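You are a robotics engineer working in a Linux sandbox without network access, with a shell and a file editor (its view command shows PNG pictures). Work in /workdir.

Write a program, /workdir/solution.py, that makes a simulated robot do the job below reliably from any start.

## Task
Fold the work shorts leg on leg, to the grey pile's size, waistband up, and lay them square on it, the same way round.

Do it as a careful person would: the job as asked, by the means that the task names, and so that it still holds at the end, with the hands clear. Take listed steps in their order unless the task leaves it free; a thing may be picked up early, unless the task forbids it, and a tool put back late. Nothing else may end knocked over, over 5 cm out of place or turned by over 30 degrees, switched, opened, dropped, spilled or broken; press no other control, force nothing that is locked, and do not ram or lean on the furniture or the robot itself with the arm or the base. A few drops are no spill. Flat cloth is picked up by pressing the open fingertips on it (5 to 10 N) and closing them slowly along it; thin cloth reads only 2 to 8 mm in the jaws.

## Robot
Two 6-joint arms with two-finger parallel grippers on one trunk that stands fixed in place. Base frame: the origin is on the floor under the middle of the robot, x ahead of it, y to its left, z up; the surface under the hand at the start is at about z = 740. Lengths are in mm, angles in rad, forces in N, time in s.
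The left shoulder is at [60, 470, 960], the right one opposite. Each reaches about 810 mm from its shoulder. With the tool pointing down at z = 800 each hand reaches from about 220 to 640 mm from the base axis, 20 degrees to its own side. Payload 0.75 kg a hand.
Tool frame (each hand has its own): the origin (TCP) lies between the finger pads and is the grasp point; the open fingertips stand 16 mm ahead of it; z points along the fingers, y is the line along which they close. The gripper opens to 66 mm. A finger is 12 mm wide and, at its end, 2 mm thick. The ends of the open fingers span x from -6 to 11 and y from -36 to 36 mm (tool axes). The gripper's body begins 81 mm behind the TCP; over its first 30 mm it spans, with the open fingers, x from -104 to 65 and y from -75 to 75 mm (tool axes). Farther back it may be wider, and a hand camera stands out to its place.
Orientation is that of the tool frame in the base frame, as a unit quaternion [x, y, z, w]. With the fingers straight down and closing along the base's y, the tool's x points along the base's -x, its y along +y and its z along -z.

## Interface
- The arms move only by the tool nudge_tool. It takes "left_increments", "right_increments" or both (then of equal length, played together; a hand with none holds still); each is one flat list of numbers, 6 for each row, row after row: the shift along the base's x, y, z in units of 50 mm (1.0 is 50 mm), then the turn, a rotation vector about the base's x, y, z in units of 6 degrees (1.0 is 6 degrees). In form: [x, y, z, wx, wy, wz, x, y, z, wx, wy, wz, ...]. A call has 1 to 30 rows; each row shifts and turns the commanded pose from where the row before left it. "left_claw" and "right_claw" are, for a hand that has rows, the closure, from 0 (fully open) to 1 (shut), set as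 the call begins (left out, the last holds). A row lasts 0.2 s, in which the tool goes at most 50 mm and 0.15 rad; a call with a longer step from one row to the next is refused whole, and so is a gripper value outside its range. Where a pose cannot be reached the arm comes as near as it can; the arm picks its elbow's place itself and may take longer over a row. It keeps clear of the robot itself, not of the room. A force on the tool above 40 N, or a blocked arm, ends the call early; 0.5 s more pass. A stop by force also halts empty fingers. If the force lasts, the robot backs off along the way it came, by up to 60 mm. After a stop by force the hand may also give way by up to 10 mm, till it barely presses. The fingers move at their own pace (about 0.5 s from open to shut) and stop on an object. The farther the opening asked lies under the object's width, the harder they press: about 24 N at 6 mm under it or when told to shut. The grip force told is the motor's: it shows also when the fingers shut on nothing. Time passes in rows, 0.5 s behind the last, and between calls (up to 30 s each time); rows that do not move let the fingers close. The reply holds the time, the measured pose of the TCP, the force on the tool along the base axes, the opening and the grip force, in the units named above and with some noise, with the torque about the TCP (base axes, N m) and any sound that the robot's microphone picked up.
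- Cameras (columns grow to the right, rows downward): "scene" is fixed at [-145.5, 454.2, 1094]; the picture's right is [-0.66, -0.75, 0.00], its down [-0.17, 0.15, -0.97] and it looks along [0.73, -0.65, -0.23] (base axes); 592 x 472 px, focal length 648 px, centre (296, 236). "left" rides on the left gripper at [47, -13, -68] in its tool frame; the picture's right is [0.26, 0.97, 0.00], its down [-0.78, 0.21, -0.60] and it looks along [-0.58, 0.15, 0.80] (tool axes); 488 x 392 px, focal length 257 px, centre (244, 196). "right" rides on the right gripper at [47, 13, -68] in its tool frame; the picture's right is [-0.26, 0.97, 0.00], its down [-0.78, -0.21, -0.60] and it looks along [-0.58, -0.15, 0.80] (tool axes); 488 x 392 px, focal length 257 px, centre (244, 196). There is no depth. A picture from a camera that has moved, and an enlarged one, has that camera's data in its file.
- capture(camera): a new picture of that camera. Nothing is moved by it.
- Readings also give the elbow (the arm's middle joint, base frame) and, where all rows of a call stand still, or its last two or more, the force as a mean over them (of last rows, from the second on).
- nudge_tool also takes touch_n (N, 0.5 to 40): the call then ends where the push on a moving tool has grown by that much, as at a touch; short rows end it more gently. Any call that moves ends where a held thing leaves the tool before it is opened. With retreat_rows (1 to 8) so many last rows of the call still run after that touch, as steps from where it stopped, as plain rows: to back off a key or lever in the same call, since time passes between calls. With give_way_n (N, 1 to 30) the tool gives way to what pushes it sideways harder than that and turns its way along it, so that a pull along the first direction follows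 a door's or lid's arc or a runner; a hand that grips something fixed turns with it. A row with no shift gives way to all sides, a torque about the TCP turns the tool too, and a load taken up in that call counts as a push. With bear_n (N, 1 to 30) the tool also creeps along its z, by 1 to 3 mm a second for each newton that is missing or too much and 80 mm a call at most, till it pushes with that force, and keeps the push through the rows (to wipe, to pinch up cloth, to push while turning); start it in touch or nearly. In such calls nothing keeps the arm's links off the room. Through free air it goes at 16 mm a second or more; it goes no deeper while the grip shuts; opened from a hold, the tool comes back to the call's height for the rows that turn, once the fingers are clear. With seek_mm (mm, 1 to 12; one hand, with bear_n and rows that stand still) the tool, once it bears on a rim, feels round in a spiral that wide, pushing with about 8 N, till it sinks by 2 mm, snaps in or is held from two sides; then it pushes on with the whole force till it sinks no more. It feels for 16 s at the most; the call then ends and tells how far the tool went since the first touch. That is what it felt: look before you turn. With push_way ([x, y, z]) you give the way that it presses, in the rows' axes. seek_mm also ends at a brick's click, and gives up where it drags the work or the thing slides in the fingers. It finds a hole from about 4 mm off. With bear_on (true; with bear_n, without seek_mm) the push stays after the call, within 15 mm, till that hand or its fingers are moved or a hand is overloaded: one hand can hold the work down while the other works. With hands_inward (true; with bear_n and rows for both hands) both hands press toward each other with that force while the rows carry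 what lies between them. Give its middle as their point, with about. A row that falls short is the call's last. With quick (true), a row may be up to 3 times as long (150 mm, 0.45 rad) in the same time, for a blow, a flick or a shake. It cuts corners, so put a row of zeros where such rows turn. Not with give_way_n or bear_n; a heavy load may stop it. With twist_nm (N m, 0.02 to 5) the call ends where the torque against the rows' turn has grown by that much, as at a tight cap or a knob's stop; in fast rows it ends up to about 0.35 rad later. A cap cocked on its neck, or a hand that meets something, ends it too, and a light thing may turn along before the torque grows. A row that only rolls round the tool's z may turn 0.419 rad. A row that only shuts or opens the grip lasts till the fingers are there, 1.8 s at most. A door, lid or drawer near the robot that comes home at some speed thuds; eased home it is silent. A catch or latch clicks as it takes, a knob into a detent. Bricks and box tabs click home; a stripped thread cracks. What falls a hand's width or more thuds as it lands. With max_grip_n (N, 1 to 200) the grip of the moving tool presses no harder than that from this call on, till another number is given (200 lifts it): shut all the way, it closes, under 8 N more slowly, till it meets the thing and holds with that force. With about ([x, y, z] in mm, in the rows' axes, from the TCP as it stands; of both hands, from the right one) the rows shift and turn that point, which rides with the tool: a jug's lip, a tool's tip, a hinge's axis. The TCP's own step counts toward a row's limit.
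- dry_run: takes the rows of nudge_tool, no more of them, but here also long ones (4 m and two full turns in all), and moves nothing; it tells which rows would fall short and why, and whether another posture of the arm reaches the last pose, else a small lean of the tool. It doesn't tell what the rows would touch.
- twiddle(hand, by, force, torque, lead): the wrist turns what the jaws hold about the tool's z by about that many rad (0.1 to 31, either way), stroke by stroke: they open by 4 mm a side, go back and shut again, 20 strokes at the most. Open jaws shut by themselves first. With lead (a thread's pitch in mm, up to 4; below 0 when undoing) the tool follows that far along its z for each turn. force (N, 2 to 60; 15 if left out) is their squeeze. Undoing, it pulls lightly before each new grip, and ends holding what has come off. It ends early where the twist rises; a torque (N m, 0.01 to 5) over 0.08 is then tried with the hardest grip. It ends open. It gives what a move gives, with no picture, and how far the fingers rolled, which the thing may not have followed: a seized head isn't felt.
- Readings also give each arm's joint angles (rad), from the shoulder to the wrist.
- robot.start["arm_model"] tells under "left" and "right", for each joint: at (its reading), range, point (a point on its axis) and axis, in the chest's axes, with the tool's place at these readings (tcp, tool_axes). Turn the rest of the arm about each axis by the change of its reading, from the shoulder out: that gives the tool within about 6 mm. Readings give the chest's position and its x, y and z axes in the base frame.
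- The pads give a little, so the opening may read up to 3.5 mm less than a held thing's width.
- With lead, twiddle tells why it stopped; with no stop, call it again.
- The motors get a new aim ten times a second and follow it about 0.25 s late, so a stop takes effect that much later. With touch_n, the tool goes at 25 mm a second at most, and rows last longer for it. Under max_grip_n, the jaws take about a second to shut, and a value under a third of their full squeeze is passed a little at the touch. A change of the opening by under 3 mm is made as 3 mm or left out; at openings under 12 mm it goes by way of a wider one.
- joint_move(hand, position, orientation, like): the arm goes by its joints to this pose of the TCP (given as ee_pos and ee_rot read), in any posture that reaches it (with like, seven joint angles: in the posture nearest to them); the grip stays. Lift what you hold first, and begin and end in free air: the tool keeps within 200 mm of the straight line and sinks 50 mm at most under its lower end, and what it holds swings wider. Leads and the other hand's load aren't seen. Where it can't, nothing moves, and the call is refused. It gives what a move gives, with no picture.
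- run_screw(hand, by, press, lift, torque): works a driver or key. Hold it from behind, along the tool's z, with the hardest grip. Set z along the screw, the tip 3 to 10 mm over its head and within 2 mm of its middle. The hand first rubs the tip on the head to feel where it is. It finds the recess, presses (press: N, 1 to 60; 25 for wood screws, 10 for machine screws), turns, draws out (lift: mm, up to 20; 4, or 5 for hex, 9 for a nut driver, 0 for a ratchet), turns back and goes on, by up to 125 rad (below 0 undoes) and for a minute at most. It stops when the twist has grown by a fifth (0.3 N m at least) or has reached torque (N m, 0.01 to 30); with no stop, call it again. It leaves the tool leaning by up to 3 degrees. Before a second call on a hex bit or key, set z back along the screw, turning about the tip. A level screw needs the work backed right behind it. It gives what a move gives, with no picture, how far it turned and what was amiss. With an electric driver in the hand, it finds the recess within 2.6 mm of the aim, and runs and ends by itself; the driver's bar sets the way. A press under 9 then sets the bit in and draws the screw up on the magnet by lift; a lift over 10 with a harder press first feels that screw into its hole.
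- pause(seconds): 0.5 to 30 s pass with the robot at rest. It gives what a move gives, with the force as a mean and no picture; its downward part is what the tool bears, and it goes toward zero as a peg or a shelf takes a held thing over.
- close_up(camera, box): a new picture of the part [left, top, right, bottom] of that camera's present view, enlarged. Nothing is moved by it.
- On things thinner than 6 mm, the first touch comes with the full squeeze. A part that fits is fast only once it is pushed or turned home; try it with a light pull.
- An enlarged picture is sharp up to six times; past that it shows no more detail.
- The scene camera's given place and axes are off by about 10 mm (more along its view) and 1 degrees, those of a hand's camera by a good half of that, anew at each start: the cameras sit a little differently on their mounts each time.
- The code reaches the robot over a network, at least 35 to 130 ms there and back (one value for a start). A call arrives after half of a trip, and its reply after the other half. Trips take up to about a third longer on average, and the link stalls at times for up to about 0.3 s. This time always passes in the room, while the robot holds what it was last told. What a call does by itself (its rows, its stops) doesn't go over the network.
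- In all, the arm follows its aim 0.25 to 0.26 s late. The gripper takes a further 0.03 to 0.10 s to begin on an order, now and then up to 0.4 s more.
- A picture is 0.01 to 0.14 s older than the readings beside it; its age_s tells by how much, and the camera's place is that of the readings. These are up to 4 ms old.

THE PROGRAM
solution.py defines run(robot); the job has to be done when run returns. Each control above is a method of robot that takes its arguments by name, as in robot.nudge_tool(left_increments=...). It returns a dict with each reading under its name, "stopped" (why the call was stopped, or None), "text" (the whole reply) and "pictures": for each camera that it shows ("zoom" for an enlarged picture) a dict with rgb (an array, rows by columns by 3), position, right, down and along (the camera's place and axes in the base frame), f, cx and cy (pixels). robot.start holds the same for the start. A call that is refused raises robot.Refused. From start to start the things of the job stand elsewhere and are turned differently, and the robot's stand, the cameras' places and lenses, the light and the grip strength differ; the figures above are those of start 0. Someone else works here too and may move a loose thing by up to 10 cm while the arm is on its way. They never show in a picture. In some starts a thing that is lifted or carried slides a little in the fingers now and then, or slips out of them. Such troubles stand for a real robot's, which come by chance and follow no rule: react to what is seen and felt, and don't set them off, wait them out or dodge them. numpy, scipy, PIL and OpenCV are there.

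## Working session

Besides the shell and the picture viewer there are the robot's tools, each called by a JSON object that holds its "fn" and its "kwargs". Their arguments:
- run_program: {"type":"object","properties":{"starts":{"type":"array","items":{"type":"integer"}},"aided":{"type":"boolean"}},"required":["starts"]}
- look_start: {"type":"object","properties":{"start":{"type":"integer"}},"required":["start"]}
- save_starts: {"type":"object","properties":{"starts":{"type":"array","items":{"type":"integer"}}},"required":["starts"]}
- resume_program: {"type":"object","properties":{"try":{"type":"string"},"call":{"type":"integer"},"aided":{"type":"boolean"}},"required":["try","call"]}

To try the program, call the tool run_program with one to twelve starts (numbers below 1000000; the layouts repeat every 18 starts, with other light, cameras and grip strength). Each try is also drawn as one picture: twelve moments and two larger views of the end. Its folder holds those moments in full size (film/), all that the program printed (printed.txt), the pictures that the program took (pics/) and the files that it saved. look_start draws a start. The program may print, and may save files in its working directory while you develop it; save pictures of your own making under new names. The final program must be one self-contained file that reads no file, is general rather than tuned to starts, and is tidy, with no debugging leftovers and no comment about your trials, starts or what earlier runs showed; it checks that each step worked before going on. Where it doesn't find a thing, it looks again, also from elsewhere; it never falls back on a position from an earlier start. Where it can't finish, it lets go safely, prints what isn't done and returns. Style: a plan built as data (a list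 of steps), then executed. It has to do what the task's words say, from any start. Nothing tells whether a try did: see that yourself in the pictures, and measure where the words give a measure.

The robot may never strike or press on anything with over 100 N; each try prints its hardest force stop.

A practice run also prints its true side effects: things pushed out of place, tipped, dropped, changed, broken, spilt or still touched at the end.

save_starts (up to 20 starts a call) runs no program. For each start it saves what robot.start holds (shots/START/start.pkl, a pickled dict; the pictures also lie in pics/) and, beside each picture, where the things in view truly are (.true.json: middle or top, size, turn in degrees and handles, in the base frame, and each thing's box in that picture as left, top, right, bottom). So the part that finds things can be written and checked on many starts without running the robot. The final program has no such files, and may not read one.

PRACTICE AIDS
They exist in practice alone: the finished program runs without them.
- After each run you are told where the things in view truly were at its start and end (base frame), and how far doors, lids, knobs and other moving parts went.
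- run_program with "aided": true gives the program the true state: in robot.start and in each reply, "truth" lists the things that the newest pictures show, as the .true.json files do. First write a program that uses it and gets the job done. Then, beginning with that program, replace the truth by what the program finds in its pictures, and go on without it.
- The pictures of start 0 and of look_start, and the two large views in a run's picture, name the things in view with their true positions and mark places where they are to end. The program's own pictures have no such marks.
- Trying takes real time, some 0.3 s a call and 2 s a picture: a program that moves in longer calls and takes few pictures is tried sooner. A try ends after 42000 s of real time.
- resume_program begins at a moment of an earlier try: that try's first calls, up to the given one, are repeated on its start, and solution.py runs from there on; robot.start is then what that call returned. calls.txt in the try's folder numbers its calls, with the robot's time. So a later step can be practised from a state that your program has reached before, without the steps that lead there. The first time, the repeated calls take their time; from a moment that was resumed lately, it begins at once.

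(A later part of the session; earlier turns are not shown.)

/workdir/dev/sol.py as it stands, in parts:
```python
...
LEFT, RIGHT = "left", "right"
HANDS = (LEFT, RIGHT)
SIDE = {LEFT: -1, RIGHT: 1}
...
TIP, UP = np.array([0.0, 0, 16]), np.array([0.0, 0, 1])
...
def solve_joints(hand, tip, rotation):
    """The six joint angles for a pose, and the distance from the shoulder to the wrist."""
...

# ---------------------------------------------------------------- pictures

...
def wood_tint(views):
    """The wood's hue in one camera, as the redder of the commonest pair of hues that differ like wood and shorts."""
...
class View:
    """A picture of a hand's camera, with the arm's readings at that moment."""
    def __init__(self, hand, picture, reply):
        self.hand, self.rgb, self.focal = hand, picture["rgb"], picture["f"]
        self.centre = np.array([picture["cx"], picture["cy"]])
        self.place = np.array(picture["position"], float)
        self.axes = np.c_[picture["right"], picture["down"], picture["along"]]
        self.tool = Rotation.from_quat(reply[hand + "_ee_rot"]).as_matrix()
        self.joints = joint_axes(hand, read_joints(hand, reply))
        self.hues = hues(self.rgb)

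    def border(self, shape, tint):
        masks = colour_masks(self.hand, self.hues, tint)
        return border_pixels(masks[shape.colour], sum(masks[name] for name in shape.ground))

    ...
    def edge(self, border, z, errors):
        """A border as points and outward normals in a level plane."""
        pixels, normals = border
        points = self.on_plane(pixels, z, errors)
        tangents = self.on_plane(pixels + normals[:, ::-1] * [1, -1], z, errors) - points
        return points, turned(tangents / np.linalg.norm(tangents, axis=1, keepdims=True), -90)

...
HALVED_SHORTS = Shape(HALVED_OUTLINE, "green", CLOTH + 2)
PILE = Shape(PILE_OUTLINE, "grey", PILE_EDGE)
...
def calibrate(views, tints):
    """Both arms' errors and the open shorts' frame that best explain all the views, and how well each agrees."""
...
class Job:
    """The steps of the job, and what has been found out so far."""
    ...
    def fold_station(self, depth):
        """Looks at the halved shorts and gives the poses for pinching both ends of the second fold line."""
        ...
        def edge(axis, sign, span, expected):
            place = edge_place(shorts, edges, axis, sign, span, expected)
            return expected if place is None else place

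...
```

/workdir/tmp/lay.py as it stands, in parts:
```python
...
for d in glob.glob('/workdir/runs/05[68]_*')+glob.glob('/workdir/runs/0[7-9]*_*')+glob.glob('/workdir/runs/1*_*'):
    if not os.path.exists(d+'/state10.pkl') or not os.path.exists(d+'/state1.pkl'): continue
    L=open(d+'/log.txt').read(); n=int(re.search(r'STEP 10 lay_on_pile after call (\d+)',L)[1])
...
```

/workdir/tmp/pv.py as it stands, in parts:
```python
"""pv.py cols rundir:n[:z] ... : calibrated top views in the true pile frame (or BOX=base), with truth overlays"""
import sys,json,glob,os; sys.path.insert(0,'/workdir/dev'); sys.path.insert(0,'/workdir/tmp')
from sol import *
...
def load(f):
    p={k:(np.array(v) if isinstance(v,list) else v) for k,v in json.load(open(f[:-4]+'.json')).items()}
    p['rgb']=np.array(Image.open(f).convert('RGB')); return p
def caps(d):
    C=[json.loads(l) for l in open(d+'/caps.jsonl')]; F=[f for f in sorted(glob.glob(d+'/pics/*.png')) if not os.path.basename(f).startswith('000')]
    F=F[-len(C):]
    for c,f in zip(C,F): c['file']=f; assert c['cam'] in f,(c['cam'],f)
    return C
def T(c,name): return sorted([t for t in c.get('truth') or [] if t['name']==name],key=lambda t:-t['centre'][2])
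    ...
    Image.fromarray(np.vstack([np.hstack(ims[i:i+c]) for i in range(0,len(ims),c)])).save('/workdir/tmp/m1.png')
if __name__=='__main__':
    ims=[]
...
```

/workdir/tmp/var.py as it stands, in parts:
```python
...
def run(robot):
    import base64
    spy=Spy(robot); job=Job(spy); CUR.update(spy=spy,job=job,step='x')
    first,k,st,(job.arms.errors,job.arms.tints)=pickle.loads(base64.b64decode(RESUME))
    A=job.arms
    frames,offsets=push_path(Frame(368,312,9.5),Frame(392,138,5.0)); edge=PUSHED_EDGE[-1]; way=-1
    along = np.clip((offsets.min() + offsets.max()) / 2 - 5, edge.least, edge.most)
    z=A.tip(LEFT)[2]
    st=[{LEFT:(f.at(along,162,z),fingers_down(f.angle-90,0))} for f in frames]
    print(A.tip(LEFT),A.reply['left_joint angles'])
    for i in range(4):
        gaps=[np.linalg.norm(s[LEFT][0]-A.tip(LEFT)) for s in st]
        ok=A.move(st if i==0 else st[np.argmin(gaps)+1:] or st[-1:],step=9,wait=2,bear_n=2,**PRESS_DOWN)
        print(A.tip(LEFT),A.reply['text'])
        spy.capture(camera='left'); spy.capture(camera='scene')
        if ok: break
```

```bash
cd /workdir && cat > tmp/recon.py <<'E'
"""recon.py RUNDIR: rebuilds the job's state before lay_on_pile from an unlogged run's pictures"""
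import sys,json,glob,os,pickle; sys.path.insert(0,'/workdir/dev'); sys.path.insert(0,'/workdir/tmp')
from pv import *
def views(d):
    s=pickle.load(open('/workdir/shots/%s/start.pkl'%d.split('start')[1].strip('/'),'rb')); M={}
    for h in HANDS:
        p=s['pictures'][h]; R=Rotation.from_quat(s[h+'_ee_rot']).as_matrix()
        M[h]=R.T@(np.array(p['position'])-s[h+'_ee_pos']),R.T@np.c_[p['right'],p['down'],p['along']]
    out=[]
    for f in sorted(glob.glob(d+'/pics/*.png')):
        b=os.path.basename(f)[:-4].split('_')
        if b[0]=='000' or b[1]=='scene': continue
        h=b[1]; p=load(f); R=Rotation.from_matrix(np.c_[p['right'],p['down'],p['along']]@M[h][1].T); tcp=p['position']-R.apply(M[h][0])
        q=solve_joints(h,tcp+R.apply(TIP),R)[0]; g=SIDE[h]
        v=View(h,p,{h+'_ee_rot':R.as_quat(),h+'_joint angles':[g*q[0],q[1],0,q[2],g*q[3],q[4],g*q[5]]}); v.n=int(b[0]); v.file=f; out.append(v)
    return out
def calib(V):
    t={h:wood_tint([v for v in V[:10] if v.hand==h]) for h in HANDS}
    e,f,a=calibrate(V[:10],t); return e,t
def fit(v,shape,e,t,angles):
    return shape.fit(*v.edge(v.border(shape,t[v.hand]),shape.z,e[v.hand]),angles)
if __name__=='__main__':
    d=sys.argv[1]; V=views(d); e,t=calib(V)
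    R=[v for v in V if v.hand==RIGHT]; last=R[-1].n; n=int(sys.argv[2]); depth=float(sys.argv[3])
    pv_=[v for v in V if v.hand==LEFT and v.n<last][-1]; pile,sh=fit(pv_,PILE,e,t,range(-24,25,3)); print('pile',pile.origin,pile.angle,sh)
    v=[v for v in R if v.n==n][0]; edges=v.edge(v.border(HALVED_SHORTS,t[RIGHT]),HALVED_SHORTS.z,e[RIGHT]); sf,sh=HALVED_SHORTS.fit(*edges,range(5,54,3)); print('shorts',sf.origin,sf.angle,sh)
    class Rb: start={}
    job=Job(Rb); job.arms.locate=lambda *a,**k:(sf,edges); job.pile=job.home=job.berth=pile; job.fold_station(depth); print(job.grips,job.skews,job.fold.origin,job.fold.angle)
    pickle.dump((10,0,{a:('F',*b.origin,b.angle) if isinstance(b,Frame) else b for a,b in job.__dict__.items() if a not in('arms','top')},(e,t)),open(d+'/state10.pkl','wb'))
    ims=[]
    from pv import top
E
python3 tmp/recon.py runs/073_start328 163 40; python3 tmp/recon.py runs/073_start269 191 48; sed -n 135,160p runs/073_start328/calls.txt | tr '\n' ';'; python3 tmp/mont.py 2>&1 | tail -1; cat tmp/mont.py
```

```text
pile [419.51692463 189.12072641] -16.542400617603693 0.6163636363636363
shorts [291.34048901 -58.53751919] 26.71042079298079 0.8403819918144612
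{'left': -36.0, 'right': np.float64(-224.12334122195557)} {'right': np.float64(-16.0), 'left': np.float64(2.842170943040401e-14)} [471.29459484  16.07877082] 29.71042079298079
pile [405.88187773 153.12280648] -3.3409870096449765 0.6
shorts [ 294.62616732 -110.24624154] 30.01424405928812 0.8130968622100955
{'left': -36.0, 'right': np.float64(-223.71924210734505)} {'right': np.float64(-16.0), 'left': np.float64(0.0)} [459.64500783 -27.94562972] 33.01424405928812
135 216.7 s joint_move;136 218.8 s joint_move;137 218.9 s capture;138 221.0 s joint_move;139 223.2 s joint_move;140 223.2 s capture;141 224.2 s nudge_tool;142 225.2 s nudge_tool;143 228.4 s nudge_tool;144 229.8 s nudge_tool;145 234.3 s nudge_tool;146 235.1 s nudge_tool;147 236.4 s nudge_tool;148 237.6 s nudge_tool;149 238.8 s nudge_tool;150 239.5 s nudge_tool;151 240.3 s nudge_tool;152 243.4 s nudge_tool;153 244.2 s nudge_tool;154 244.9 s nudge_tool;155 248.1 s nudge_tool;156 249.0 s nudge_tool;157 249.8 s nudge_tool;158 250.6 s nudge_tool;159 251.4 s nudge_tool;160 253.2 s nudge_tool;IndexError: list index out of range
from PIL import Image, ImageDraw
import sys
def mont(files,out,cols,w=None,labels=None):
    ims=[Image.open(f).convert('RGB') for f in files]
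    if w: ims=[im.resize((w,int(im.height*w/im.width))) for im in ims]
    W=max(i.width for i in ims);H=max(i.height for i in ims)
    rows=(len(ims)+cols-1)//cols
    M=Image.new('RGB',(W*cols,H*rows))
    for k,im in enumerate(ims):
        if labels: ImageDraw.Draw(im).text((3,3),str(labels[k]),fill=(255,255,0))
        M.paste(im,((k%cols)*W,(k//cols)*H))
    M.save(out)
if __name__=='__main__':
    out=sys.argv[1];cols=int(sys.argv[2]);w=int(sys.argv[3]);f=sys.argv[4:]
    mont(f,out,cols,w or None,[x[-28:] for x in f])
```

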